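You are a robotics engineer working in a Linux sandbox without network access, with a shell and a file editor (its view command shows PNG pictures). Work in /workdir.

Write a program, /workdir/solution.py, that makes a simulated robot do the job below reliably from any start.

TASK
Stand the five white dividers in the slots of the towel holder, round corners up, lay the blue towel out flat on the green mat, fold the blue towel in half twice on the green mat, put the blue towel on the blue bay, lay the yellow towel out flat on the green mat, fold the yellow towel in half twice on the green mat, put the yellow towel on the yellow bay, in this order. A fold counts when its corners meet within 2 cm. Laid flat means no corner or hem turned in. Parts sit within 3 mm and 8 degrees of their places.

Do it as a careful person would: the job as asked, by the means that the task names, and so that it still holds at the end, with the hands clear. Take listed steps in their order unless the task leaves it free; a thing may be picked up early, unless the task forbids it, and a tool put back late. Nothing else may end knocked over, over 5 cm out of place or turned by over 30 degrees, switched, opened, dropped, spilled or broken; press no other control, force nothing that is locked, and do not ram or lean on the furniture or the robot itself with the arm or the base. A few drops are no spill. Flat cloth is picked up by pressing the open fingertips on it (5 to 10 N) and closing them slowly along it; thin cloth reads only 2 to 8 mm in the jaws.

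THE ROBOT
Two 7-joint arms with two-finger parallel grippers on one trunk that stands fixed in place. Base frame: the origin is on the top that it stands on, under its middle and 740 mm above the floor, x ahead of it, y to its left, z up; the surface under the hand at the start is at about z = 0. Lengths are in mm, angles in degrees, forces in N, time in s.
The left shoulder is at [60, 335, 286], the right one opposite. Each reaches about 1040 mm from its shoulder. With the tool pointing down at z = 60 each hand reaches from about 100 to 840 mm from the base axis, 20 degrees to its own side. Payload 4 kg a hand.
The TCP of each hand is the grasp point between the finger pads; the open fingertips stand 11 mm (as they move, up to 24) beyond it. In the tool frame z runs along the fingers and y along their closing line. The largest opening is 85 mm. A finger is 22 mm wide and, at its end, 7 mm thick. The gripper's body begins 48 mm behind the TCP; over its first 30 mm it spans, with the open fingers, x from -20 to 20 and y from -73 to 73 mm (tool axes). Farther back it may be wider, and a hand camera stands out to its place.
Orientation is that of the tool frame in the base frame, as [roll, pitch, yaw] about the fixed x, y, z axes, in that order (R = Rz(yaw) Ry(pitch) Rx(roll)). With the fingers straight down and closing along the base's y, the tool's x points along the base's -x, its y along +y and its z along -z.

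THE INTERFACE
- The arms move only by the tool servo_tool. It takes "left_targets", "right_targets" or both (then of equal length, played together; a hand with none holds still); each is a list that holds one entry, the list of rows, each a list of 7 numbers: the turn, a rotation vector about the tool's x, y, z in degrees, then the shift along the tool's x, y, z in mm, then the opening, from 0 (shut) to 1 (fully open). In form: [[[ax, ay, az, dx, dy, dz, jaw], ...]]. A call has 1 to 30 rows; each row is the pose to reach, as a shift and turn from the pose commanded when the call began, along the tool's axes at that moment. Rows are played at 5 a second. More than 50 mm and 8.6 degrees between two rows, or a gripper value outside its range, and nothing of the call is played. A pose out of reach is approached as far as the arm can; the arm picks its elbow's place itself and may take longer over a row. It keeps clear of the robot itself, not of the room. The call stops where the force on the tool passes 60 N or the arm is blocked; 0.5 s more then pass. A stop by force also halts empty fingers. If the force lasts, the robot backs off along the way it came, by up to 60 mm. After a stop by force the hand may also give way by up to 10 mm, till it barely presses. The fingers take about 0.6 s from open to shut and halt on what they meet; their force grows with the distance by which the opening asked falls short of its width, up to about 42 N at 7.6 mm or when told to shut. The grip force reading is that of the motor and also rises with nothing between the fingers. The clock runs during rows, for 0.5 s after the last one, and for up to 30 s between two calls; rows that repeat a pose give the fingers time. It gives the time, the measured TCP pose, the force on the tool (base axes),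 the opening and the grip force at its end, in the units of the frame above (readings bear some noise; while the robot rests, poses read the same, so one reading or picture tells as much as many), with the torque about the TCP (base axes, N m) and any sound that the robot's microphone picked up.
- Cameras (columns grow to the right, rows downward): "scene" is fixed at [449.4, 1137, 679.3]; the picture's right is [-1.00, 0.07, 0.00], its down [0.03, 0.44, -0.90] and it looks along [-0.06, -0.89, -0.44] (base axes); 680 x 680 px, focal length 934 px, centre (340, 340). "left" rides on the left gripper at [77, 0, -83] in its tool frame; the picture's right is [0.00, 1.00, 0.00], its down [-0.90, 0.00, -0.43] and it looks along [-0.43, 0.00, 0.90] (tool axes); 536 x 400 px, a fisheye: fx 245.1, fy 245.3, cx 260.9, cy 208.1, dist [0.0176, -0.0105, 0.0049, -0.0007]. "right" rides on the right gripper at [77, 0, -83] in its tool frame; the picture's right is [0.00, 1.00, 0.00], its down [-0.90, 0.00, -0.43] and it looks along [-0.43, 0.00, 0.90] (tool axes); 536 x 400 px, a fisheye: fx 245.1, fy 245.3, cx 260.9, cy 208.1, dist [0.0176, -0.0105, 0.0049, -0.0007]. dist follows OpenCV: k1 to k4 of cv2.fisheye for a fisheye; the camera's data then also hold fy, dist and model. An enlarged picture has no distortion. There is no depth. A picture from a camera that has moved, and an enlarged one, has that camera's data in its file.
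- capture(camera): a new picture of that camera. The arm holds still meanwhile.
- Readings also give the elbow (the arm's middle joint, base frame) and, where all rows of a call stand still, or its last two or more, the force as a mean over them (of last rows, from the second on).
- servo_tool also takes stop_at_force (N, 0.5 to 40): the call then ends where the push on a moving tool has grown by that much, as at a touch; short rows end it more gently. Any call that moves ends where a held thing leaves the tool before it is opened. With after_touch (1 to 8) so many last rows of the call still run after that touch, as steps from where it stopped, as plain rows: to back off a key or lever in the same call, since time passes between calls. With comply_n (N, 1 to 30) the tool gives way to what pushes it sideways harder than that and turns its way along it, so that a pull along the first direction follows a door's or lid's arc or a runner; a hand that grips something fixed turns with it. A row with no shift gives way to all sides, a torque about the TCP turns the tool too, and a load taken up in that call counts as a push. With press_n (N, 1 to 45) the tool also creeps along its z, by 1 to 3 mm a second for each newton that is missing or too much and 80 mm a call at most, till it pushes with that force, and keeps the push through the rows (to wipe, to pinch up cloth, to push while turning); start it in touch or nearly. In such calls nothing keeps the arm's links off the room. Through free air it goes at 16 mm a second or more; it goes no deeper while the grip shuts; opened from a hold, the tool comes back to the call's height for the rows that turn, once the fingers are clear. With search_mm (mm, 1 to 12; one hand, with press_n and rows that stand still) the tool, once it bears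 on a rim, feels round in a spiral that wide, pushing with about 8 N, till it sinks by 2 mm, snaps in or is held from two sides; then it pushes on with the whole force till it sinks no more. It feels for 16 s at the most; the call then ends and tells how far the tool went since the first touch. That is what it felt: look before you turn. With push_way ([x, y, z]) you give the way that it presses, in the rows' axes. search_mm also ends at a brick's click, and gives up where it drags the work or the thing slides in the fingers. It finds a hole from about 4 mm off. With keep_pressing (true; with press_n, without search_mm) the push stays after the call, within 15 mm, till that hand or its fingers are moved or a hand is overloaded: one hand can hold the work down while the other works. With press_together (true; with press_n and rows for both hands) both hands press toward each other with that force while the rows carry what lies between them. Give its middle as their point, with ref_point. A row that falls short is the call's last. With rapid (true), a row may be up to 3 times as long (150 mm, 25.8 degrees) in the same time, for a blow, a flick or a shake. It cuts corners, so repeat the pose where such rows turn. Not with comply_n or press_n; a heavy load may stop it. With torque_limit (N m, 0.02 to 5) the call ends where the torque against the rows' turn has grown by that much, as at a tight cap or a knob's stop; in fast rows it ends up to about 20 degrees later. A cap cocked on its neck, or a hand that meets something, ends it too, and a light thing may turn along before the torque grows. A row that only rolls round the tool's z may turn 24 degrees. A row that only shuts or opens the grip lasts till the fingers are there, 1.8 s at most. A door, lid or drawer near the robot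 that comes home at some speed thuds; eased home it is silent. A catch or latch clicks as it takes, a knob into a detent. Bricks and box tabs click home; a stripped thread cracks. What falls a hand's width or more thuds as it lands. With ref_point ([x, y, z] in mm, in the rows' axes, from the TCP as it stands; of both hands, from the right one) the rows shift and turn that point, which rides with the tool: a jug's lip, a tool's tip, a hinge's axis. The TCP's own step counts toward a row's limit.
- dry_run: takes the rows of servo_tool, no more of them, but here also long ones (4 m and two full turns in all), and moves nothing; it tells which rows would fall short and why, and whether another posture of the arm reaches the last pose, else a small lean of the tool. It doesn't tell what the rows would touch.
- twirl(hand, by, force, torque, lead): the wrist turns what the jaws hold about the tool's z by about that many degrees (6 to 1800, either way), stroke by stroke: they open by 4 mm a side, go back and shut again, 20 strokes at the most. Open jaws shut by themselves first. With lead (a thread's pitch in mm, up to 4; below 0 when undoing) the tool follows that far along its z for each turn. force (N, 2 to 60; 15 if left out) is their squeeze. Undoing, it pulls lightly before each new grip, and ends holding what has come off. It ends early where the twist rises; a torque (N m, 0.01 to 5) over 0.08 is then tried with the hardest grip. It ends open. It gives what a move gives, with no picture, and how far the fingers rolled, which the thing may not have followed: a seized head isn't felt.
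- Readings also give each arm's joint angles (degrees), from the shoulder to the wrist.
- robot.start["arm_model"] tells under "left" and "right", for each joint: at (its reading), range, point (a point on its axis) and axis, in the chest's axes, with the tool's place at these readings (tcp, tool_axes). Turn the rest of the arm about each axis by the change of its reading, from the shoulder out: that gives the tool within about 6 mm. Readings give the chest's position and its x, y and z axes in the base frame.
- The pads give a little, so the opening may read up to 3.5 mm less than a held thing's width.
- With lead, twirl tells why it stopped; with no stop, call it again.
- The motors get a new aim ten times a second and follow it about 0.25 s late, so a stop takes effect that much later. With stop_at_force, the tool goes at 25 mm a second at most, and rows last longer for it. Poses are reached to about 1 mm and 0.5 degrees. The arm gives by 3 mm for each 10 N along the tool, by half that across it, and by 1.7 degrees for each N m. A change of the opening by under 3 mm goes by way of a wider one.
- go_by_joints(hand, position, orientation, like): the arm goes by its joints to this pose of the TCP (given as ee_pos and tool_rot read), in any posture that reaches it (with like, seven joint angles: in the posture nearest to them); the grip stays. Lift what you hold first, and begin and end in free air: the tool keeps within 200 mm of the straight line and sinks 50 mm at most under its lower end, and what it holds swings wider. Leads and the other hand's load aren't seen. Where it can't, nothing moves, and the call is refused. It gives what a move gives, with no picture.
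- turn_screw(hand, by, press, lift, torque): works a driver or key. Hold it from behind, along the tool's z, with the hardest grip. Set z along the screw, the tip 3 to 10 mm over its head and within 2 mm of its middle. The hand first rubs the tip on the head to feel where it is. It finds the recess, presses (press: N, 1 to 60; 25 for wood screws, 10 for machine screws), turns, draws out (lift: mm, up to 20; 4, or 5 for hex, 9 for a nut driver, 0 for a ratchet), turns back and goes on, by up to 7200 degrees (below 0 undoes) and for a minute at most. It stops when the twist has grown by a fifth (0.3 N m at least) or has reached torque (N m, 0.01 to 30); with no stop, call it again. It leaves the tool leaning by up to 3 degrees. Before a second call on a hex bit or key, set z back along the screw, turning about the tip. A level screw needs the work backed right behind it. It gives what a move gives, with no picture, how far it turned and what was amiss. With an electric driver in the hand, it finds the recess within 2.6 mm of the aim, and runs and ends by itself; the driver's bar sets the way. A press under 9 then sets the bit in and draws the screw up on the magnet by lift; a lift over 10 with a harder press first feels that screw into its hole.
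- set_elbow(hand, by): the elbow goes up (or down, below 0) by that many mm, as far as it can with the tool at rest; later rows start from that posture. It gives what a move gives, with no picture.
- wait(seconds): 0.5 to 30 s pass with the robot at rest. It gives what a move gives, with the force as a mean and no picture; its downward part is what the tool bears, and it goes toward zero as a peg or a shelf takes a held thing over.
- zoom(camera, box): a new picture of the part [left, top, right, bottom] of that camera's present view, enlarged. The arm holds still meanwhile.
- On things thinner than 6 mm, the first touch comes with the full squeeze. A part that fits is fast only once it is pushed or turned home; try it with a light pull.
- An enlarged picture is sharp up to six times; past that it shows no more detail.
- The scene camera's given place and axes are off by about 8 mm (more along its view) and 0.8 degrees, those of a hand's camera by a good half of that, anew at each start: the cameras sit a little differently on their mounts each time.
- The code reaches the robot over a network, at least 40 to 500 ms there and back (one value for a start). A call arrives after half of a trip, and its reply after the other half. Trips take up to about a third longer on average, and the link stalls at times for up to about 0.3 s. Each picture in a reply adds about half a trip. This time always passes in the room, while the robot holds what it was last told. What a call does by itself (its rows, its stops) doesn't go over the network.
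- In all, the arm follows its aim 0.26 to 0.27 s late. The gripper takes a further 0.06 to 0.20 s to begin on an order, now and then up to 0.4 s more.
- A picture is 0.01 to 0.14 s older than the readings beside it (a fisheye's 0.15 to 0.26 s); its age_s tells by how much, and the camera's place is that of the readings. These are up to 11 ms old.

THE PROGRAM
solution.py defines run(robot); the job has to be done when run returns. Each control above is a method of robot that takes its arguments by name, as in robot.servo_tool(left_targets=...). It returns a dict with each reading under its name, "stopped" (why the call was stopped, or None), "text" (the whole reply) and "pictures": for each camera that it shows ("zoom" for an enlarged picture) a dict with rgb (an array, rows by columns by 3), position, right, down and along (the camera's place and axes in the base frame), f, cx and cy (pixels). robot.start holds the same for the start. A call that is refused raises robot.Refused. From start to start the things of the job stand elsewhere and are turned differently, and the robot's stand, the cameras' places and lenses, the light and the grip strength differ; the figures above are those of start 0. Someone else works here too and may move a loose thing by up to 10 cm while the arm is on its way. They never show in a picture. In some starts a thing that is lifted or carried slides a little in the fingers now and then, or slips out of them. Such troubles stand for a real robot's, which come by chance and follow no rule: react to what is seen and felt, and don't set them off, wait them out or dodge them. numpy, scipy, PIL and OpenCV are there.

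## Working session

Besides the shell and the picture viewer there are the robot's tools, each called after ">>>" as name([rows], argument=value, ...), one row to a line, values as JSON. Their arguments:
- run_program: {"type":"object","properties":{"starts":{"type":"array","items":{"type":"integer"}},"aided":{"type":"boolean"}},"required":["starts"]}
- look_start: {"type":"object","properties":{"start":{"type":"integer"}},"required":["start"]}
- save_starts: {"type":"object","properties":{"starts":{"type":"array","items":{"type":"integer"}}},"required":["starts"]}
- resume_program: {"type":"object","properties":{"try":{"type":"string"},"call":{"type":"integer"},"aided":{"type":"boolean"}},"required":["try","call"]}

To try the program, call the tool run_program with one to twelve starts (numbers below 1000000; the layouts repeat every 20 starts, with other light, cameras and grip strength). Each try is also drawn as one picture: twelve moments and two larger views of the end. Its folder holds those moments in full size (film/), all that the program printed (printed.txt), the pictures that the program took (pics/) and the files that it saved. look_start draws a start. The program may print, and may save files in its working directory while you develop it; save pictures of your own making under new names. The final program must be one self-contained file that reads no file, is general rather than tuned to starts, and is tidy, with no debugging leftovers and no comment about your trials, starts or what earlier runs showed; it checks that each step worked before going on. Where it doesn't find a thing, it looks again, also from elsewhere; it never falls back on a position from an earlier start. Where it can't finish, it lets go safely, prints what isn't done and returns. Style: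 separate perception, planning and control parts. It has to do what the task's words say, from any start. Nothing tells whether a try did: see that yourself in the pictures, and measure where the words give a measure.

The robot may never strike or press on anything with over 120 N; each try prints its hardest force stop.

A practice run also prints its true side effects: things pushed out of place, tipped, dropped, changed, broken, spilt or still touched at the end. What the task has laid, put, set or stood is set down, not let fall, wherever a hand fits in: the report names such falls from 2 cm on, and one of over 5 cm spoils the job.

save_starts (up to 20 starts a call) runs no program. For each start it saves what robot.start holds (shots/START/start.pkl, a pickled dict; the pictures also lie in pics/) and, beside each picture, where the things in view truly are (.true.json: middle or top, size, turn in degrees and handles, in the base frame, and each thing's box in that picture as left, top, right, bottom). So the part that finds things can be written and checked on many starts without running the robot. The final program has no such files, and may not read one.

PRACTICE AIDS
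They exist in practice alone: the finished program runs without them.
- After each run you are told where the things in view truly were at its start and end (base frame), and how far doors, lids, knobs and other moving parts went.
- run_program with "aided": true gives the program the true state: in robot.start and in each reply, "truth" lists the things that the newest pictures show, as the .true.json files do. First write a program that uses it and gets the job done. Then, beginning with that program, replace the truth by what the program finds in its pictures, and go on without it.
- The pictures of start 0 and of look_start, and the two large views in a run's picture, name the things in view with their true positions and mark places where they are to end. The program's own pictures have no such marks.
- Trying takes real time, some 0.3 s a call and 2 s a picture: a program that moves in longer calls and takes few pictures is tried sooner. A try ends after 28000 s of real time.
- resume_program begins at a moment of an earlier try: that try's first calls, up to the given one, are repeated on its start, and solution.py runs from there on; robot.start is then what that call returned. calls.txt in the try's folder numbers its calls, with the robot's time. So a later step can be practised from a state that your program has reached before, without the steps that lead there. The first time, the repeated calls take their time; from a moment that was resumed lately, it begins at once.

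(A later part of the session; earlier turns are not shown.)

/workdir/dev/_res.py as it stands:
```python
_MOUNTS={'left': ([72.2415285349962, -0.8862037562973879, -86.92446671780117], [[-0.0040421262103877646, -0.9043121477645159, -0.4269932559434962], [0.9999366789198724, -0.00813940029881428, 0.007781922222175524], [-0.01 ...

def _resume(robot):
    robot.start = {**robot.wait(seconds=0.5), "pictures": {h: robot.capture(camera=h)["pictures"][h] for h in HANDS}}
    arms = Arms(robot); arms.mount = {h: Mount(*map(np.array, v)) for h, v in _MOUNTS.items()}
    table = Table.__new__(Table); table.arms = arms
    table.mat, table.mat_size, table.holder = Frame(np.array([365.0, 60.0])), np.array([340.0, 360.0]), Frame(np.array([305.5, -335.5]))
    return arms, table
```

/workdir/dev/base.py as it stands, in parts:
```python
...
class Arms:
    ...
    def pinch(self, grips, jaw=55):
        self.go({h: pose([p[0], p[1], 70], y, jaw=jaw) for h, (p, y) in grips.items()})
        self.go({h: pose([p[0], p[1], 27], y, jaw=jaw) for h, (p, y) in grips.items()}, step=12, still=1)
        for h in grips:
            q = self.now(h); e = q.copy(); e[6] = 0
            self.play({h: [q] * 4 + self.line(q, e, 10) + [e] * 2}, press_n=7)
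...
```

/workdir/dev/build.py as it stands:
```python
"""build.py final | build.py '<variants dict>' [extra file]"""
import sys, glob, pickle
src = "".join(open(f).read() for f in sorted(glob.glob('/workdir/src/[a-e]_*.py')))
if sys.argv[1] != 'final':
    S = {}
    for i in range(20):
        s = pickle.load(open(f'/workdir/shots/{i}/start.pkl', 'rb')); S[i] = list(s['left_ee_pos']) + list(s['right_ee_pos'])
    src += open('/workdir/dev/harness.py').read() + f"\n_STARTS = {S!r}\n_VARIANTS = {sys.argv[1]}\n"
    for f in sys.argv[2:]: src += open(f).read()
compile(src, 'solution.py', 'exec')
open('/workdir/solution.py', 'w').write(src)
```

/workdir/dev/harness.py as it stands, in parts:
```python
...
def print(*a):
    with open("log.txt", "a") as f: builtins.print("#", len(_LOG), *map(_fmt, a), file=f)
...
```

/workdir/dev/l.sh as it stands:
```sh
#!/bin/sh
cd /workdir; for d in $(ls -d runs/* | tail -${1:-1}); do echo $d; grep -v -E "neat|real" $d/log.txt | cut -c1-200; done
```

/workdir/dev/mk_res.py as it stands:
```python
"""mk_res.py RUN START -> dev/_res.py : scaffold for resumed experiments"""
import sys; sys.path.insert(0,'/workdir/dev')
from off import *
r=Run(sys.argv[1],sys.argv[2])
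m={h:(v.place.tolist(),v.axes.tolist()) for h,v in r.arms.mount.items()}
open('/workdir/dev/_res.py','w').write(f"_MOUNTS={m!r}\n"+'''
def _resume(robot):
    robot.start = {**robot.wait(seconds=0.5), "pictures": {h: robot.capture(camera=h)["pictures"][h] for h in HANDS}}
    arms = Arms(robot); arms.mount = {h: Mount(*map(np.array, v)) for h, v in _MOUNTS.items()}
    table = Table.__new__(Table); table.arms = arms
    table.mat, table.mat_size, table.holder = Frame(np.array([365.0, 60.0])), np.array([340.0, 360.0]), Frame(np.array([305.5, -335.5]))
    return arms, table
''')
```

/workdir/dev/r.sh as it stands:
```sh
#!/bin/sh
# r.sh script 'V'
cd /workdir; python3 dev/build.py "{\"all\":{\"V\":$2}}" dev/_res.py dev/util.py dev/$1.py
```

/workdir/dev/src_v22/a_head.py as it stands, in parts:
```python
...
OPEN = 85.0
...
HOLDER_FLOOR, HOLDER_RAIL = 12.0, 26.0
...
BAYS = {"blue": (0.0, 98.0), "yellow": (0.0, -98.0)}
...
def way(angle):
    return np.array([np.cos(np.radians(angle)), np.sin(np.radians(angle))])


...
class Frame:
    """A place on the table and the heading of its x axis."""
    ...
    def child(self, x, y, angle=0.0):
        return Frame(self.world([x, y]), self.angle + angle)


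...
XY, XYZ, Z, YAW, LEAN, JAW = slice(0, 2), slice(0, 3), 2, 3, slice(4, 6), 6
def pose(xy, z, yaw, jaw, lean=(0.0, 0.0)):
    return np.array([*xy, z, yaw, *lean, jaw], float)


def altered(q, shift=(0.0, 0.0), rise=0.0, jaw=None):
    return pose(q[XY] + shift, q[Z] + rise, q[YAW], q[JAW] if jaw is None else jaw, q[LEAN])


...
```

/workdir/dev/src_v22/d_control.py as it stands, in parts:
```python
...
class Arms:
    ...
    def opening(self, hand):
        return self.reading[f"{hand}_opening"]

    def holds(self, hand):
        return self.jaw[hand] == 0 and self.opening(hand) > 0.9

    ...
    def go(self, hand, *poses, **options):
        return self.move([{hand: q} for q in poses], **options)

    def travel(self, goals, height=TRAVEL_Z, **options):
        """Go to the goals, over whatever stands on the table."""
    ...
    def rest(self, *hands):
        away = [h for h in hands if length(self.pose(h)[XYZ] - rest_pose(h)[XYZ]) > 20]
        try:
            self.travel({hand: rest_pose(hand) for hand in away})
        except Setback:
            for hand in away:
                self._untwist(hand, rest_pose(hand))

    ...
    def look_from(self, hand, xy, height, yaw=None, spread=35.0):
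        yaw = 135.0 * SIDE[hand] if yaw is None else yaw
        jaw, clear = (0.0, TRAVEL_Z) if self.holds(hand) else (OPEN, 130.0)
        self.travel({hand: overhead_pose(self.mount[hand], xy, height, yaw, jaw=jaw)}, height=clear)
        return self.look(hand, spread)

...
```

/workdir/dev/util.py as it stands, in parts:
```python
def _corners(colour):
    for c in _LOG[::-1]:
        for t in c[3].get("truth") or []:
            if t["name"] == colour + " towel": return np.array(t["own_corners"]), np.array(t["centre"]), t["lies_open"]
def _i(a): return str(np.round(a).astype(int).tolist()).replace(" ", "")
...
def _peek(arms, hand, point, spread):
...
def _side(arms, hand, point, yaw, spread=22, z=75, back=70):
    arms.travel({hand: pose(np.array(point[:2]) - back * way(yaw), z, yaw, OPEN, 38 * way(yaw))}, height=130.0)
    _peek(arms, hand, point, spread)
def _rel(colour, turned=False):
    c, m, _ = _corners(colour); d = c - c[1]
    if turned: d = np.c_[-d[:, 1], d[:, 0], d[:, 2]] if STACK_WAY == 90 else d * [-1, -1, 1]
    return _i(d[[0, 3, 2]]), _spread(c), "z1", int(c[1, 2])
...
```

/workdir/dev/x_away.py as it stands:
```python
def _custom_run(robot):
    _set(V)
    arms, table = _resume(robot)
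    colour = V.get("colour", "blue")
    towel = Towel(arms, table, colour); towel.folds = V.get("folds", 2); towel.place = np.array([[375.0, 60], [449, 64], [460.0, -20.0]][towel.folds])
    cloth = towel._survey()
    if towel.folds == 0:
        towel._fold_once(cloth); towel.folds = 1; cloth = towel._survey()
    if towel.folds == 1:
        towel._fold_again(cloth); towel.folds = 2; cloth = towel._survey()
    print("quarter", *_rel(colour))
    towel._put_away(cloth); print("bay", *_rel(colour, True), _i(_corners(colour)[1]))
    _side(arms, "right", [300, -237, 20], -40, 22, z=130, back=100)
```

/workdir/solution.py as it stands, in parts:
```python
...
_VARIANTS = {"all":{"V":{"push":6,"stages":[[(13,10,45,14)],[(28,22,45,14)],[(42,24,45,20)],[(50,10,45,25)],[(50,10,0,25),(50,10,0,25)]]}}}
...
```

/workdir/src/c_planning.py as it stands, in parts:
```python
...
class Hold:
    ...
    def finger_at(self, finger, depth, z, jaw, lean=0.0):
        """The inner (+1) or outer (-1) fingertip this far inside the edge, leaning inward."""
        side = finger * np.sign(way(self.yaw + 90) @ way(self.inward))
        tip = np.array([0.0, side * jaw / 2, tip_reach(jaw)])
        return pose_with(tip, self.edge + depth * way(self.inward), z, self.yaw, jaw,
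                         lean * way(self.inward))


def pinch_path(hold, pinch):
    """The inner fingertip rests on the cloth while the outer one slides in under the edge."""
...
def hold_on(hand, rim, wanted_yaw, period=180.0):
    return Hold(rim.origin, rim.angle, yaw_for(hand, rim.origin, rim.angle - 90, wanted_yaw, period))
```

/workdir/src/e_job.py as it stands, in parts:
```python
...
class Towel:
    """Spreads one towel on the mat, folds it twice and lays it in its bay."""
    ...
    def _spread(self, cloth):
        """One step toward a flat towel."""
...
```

View /workdir/pics/sheet.jpg

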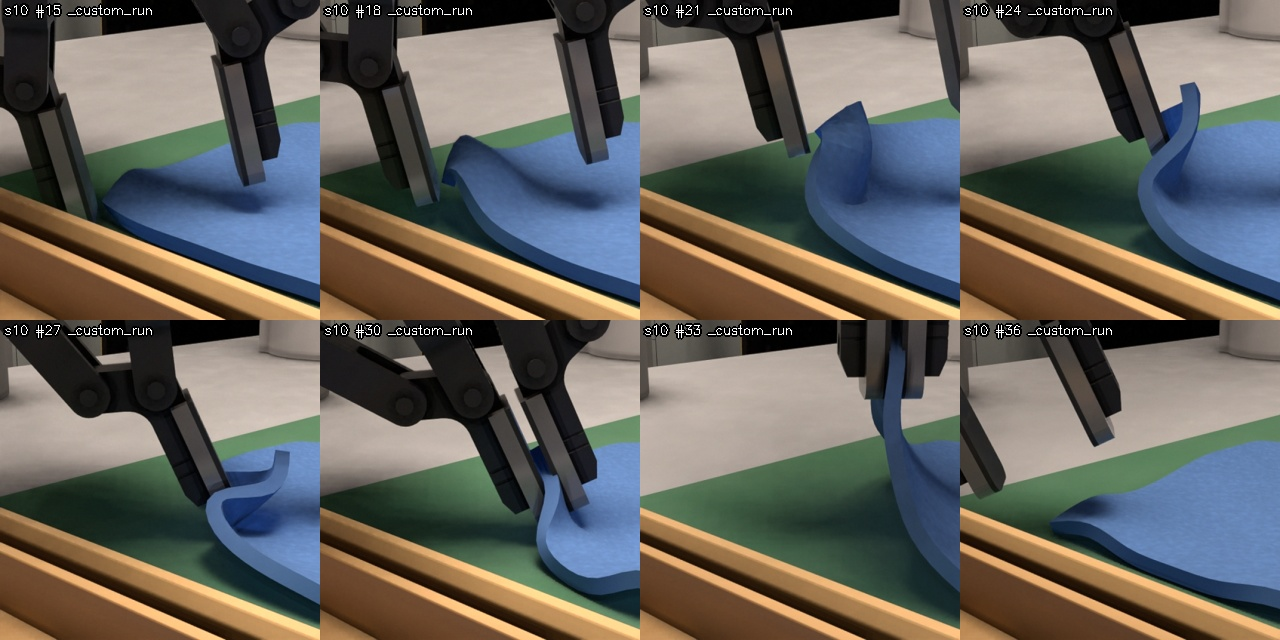

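```bash
cd /workdir && cat > dev/x_tuck.py <<'E'
def _custom_run(robot):
    arms, table = _resume(robot); hand = "right"
    for colour in BAYS:
        bay = table.holder.child(*BAYS[colour])
        def show(tag):
            arms.look_from(hand, bay.origin, 300.0, bay.angle - 180, 24.0)
            c = _corners(colour)[0]; print(colour, tag, _i(c[order if tag else slice(None)] - [*bay.origin, 12]), _spread(c)); return c
        c = show(""); order = np.argsort(c[:, 2]); print(order)
        for depth, stop, side, press, angle in V[colour]:
            hold = hold_on(hand, Frame(np.array([c[:, 0].min() - 3, c[:, 1].mean() + side]), angle), -270.0)
            path = []
            for jaw in np.r_[np.full(4, depth + 8), np.arange(depth + 8, depth - stop, -3.2), depth - stop, depth - stop]:
                path.append(hold.finger_at(1, depth, HOLDER_FLOOR + 24, jaw, min(V.get("lean", 0), np.degrees(np.arcsin(min(1, 15 / (jaw + 7)))))))
            arms.travel({hand: altered(path[0], rise=40)}, height=130.0); arms.go(hand, *path[:2], step=12.0)
            arms.go(hand, *path, press_n=press); print("tip z", arms.pose(hand)[Z] - 24 - 12, arms.pose(hand)[LEAN])
            arms.go(hand, altered(arms.pose(hand), rise=50), step=10.0)
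            c = show((depth, stop, side, press, angle))
        _side(arms, "right", [270, bay.origin[1] - 30, 20], -40, 20, z=130, back=100)
E
python3 dev/mk_res.py 038 2; sh dev/r.sh x_tuck '{"lean":15,"blue":[(45,16,10,6,0),(32,16,10,6,0)],"yellow":[(32,20,10,8,0),(32,26,10,8,0)]}'
```

```text
(no output)
```

>>> resume_program(try="038_start2", call=220, aided=true)

```text
start 2: the program ran to its end; ended at 681 s after 45 calls; force stops 0; side effects: none; picture: runs/042_start2/film.png
truly, at the start (base frame, mm): white divider middle [542.0, -426.0, 44.0], turned -4.0 degrees; white divider middle [545.0, -384.0, 44.0], turned -4.0 degrees; white divider middle [548.0, -342.0, 44.0], turned -4.0 degrees; white divider middle [551.0, -300.0, 44.0], turned -4.0 degrees; white divider middle [553.0, -258.0, 44.0], turned -4.0 degrees; blue towel middle [281.0, 348.0, 23.0], its own corners [[221.0, 386.0, 3.0], [297.0, 330.0, 4.0], [364.0, 234.0, 12.0], [226.0, 411.0, 38.0]], 27% lying open; green mat top [365.0, 60.0, 0.0], turned -90.0 degrees; blue bay top [305.0, -237.0, 12.0], turned -90.0 degrees; yellow towel middle [481.0, 348.0, 23.0], its own corners [[421.0, 386.0, 3.0], [497.0, 330.0, 4.0], [566.0, 236.0, 12.0], [426.0, 409.0, 37.0]], 27% lying open; yellow bay top [305.0, -433.0, 12.0], turned -90.0 degrees; divider stand middle [548.0, -342.0, 9.0], turned -4.0 degrees; wooden towel holder middle [315.0, -335.0, 13.0], turned -90.0 degrees
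truly, at the end (base frame, mm): white divider middle [542.0, -426.0, 44.0], turned -4.0 degrees; white divider middle [545.0, -384.0, 44.0], turned -4.0 degrees; white divider middle [548.0, -342.0, 44.0], turned -4.0 degrees; white divider middle [551.0, -300.0, 44.0], turned -4.0 degrees; white divider middle [553.0, -258.0, 44.0], turned -4.0 degrees; blue towel middle [296.0, -240.0, 24.0], its own corners [[237.0, -301.0, 15.0], [223.0, -304.0, 22.0], [222.0, -300.0, 27.0], [236.0, -296.0, 34.0]], 27% lying open; green mat top [365.0, 60.0, 0.0], turned -90.0 degrees; blue bay top [305.0, -238.0, 12.0], turned -90.0 degrees; yellow towel middle [274.0, -454.0, 24.0], its own corners [[216.0, -512.0, 15.0], [196.0, -508.0, 22.0], [199.0, -509.0, 31.0], [212.0, -521.0, 36.0]], 27% lying open; yellow bay top [305.0, -433.0, 12.0], turned -90.0 degrees; wooden towel holder middle [315.0, -335.0, 13.0], turned -90.0 degrees; divider stand middle [548.0, -342.0, 9.0], turned -4.0 degrees
```

```bash
cd /workdir; sh dev/l.sh 1; python3 dev/v.py pics -:2:show,peek 340 4
```

```text
runs/042_start2
# 0 variant 9 {'V': {'lean': 15, 'blue': [(45, 16, 10, 6, 0), (32, 16, 10, 6, 0)], 'yellow': [(32, 20, 10, 8, 0), (32, 26, 10, 8, 0)]}}
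# 6 blue  [[-64,-64,3],[-78,-68,10],[-80,-64,14],[-70,-58,21]] [16 19]
# 6 [0 1 2 3]
# 9 tip z 14.2 [-5.6 -4.7]
# 13 blue [45 16 10 6 0] [[-66,-64,3],[-80,-66,10],[-80,-62,15],[-68,-58,22]] [15 19]
# 17 tip z 14.3 [-6.8 -5.2]
# 21 blue [32 16 10 6 0] [[-68,-64,3],[-82,-66,10],[-84,-62,15],[-70,-58,22]] [15 19]
# 28 yellow  [[-74,-60,3],[-90,-60,9],[-86,-62,15],[-72,-66,23]] [18 22]
# 28 [0 1 2 3]
# 31 tip z 11.2 [6.7 7.5]
# 35 yellow [32 20 10 8 0] [[-92,-80,3],[-112,-74,10],[-110,-78,20],[-94,-82,25]] [19 24]
# 38 tip z 10.0 [8.1 7.4]
# 42 yellow [32 26 10 8 0] [[-90,-78,3],[-110,-74,10],[-106,-76,19],[-94,-88,24]] [20 24]
8 tiles
```

View /workdir/pics/sheet.jpg

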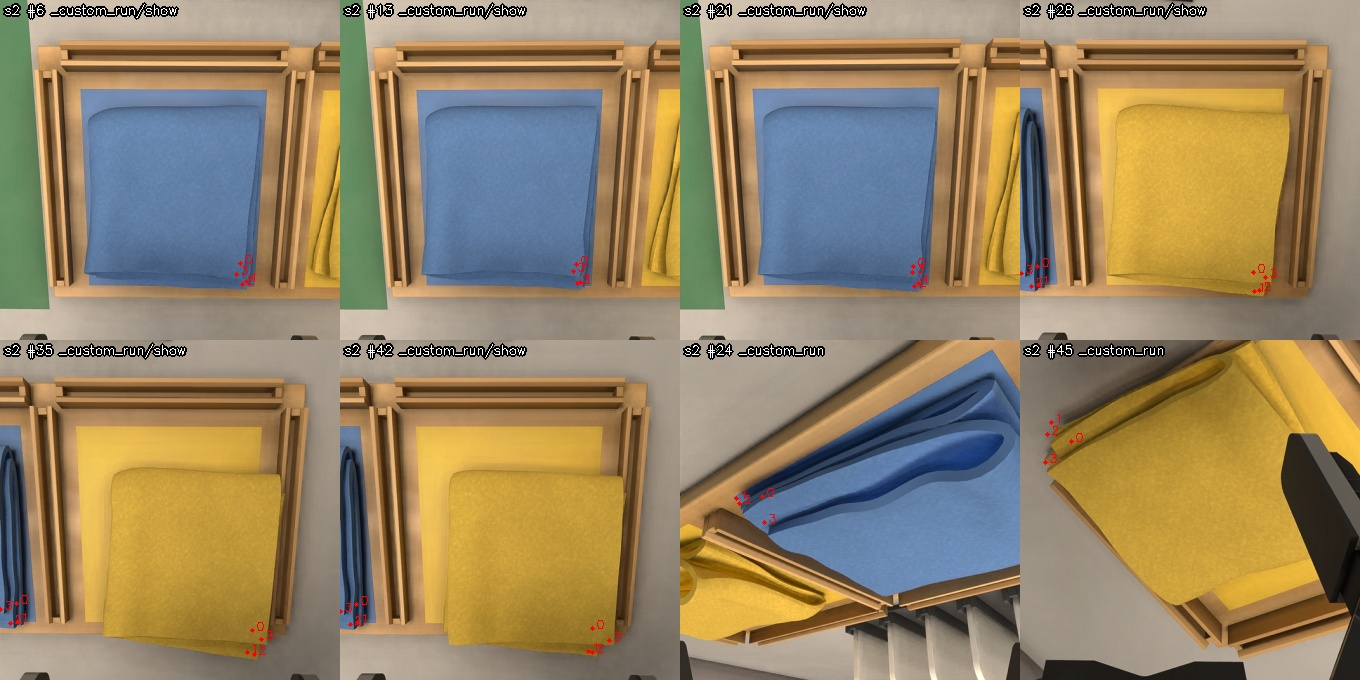

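```bash
cd /workdir && cat > dev/x_away2.py <<'E'
def _turn_pinch(self, holds, pinch):
    arms = self.arms; (hand, hold), = holds.items()
    path = pinch_path(hold, pinch)[:V["n"]]; jaw = path[-1][JAW]
    arms.travel({"left": pose([500, 190], 90, 270, OPEN, 25 * way(270))}, height=130.0)
    def peek(tag): _peek(arms, "left", [490, -20, 25], 16); print(tag, *_rel("blue")[:2], arms.opening(hand), _i(_corners("blue")[1]))
    arms.travel({hand: altered(path[0], rise=40)}, height=130.0); arms.go(hand, *path[:2], step=12.0)
    arms.go(hand, *path, press_n=pinch.press); peek("pushed")
    for stage in V["stages"]:
        arms.go(hand, *[hold.finger_at(-1, d, z, j * jaw, lean) for d, z, j, lean in stage], step=4.0); peek(str(stage[-1]))
    arms.rest("left")
if _VARIANTS["all"]["V"].get("stages"): Towel._pinch = _turn_pinch
E
cat dev/x_away.py >> dev/x_away2.py; python3 dev/mk_res.py 025 20;  sh dev/r.sh x_away2 '{"n":10,"stages":[[(28,14,1,18)],[(42,26,1,25)],[(58,24,1,35)],[(66,12,1,40)],[(66,12,0,40),(66,12,0,40)]]}'
```

```text
(no output)
```

>>> resume_program(try="025_start20", call=110, aided=true)

```text
start 20: the program ran to its end; ended at 307 s after 41 calls; force stops 0; side effects: none; picture: runs/043_start20/film.png
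truly, at the start (base frame, mm): white divider middle [599.0, -442.0, 44.0], turned 18.0 degrees; white divider middle [586.0, -402.0, 44.0], turned 18.0 degrees; white divider middle [573.0, -362.0, 44.0], turned 18.0 degrees; white divider middle [560.0, -322.0, 44.0], turned 18.0 degrees; white divider middle [547.0, -282.0, 44.0], turned 18.0 degrees; blue towel middle [281.0, 348.0, 23.0], its own corners [[221.0, 386.0, 3.0], [297.0, 330.0, 4.0], [364.0, 234.0, 12.0], [226.0, 411.0, 38.0]], 27% lying open; green mat top [365.0, 60.0, 0.0], turned -90.0 degrees; blue bay top [305.0, -237.0, 12.0], turned -90.0 degrees; yellow towel middle [481.0, 348.0, 23.0], its own corners [[421.0, 386.0, 3.0], [497.0, 330.0, 4.0], [566.0, 236.0, 12.0], [426.0, 409.0, 37.0]], 27% lying open; yellow bay top [305.0, -433.0, 12.0], turned -90.0 degrees; divider stand middle [573.0, -362.0, 9.0], turned 18.0 degrees; wooden towel holder middle [315.0, -335.0, 13.0], turned -90.0 degrees
truly, at the end (base frame, mm): white divider middle [599.0, -442.0, 44.0], turned 18.0 degrees; white divider middle [586.0, -402.0, 44.0], turned 18.0 degrees; white divider middle [573.0, -362.0, 44.0], turned 18.0 degrees; white divider middle [560.0, -322.0, 44.0], turned 18.0 degrees; white divider middle [547.0, -282.0, 44.0], turned 18.0 degrees; blue towel middle [300.0, -240.0, 25.0], its own corners [[227.0, -187.0, 20.0], [228.0, -180.0, 15.0], [226.0, -200.0, 38.0], [230.0, -182.0, 24.0]], 26% lying open; green mat top [365.0, 60.0, 0.0], turned -90.0 degrees; blue bay top [305.0, -237.0, 12.0], turned -90.0 degrees; yellow towel middle [481.0, 348.0, 23.0], its own corners [[421.0, 386.0, 3.0], [497.0, 330.0, 4.0], [566.0, 236.0, 12.0], [426.0, 409.0, 37.0]], 27% lying open; yellow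 bay top [305.0, -432.0, 12.0], turned -90.0 degrees; wooden towel holder middle [315.0, -335.0, 13.0], turned -90.0 degrees; divider stand middle [573.0, -362.0, 9.0], turned 18.0 degrees
```

```bash
cd /workdir && sh dev/r.sh x_away2 '{"STACK_WAY":90,"STACK_BIAS":5,"STACK_PINCH":(4,67,7,18)}'
```

```text
(no output)
```

>>> resume_program(try="025_start20", call=110, aided=true)

```text
start 20: the program ran to its end; ended at 282 s after 22 calls; force stops 0; side effects: none; picture: runs/044_start20/film.png
truly, at the start (base frame, mm): white divider middle [599.0, -442.0, 44.0], turned 18.0 degrees; white divider middle [586.0, -402.0, 44.0], turned 18.0 degrees; white divider middle [573.0, -362.0, 44.0], turned 18.0 degrees; white divider middle [560.0, -322.0, 44.0], turned 18.0 degrees; white divider middle [547.0, -282.0, 44.0], turned 18.0 degrees; blue towel middle [281.0, 348.0, 23.0], its own corners [[221.0, 386.0, 3.0], [297.0, 330.0, 4.0], [364.0, 234.0, 12.0], [226.0, 411.0, 38.0]], 27% lying open; green mat top [365.0, 60.0, 0.0], turned -90.0 degrees; blue bay top [305.0, -237.0, 12.0], turned -90.0 degrees; yellow towel middle [481.0, 348.0, 23.0], its own corners [[421.0, 386.0, 3.0], [497.0, 330.0, 4.0], [566.0, 236.0, 12.0], [426.0, 409.0, 37.0]], 27% lying open; yellow bay top [305.0, -433.0, 12.0], turned -90.0 degrees; divider stand middle [573.0, -362.0, 9.0], turned 18.0 degrees; wooden towel holder middle [315.0, -335.0, 13.0], turned -90.0 degrees
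truly, at the end (base frame, mm): white divider middle [599.0, -442.0, 44.0], turned 18.0 degrees; white divider middle [586.0, -402.0, 44.0], turned 18.0 degrees; white divider middle [573.0, -362.0, 44.0], turned 18.0 degrees; white divider middle [560.0, -322.0, 44.0], turned 18.0 degrees; white divider middle [547.0, -282.0, 44.0], turned 18.0 degrees; blue towel middle [298.0, -237.0, 24.0], its own corners [[234.0, -299.0, 21.0], [235.0, -300.0, 15.0], [247.0, -306.0, 41.0], [227.0, -300.0, 26.0]], 26% lying open; green mat top [365.0, 60.0, 0.0], turned -90.0 degrees; blue bay top [305.0, -237.0, 12.0], turned -90.0 degrees; yellow towel middle [481.0, 348.0, 23.0], its own corners [[421.0, 386.0, 3.0], [497.0, 330.0, 4.0], [566.0, 236.0, 12.0], [426.0, 409.0, 37.0]], 27% lying open; yellow bay top [305.0, -433.0, 12.0], turned -90.0 degrees; wooden towel holder middle [315.0, -335.0, 13.0], turned -90.0 degrees; divider stand middle [573.0, -362.0, 9.0], turned 18.0 degrees
```

```bash
cd /workdir; sh dev/l.sh 2; python3 dev/v.py pics 43:20:peek 44:20:peek 340 4 nomark
```

```text
runs/043_start20
# 0 variant 19 {'V': {'n': 10, 'stages': [[(28, 14, 1, 18)], [(42, 26, 1, 25)], [(58, 24, 1, 35)], [(66, 12, 1, 40)], [(66, 12, 0, 40), (66, 12, 0, 40)]]}}
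# 7 quarter [[-6,-2,6],[-6,-13,8],[-5,0,29]] [14 29] z1 3
# 14 pushed [[1,-1,7],[2,-12,12],[4,0,26]] [12 26] 38.7 [457,-24,13]
# 17 (28, 14, 1, 18) [[0,-2,7],[0,-13,11],[-5,-1,39]] [13 39] 38.2 [453,-24,16]
# 20 (42, 26, 1, 25) [[-2,0,15],[-4,-8,28],[-20,11,49]] [24 54] 40.1 [450,-23,21]
# 23 (58, 24, 1, 35) [[-2,-2,22],[-3,-7,37],[-19,8,56]] [21 59] 40.2 [446,-23,22]
# 26 (66, 12, 1, 40) [[-2,-2,23],[3,-12,41],[-7,4,64]] [18 64] 39.8 [442,-23,19]
# 29 (66, 12, 0, 40) [[4,-2,29],[13,-17,34],[15,-2,56]] [21 58] 12.4 [445,-22,16]
# 38 bay [[1,7,5],[-2,2,9],[2,20,23]] [20 30] z1 15 [300,-240,25]
runs/044_start20
# 0 variant 19 {'V': {'STACK_WAY': 90, 'STACK_BIAS': 5, 'STACK_PINCH': (4, 67, 7, 18)}}
# 7 quarter [[-6,-2,6],[-6,-13,8],[-5,0,29]] [14 29] z1 3
# 11 pinch [15.2]
# 19 bay [[-1,-1,6],[0,-8,11],[6,12,26]] [20 29] z1 15 [298,-237,24]
8 tiles
```

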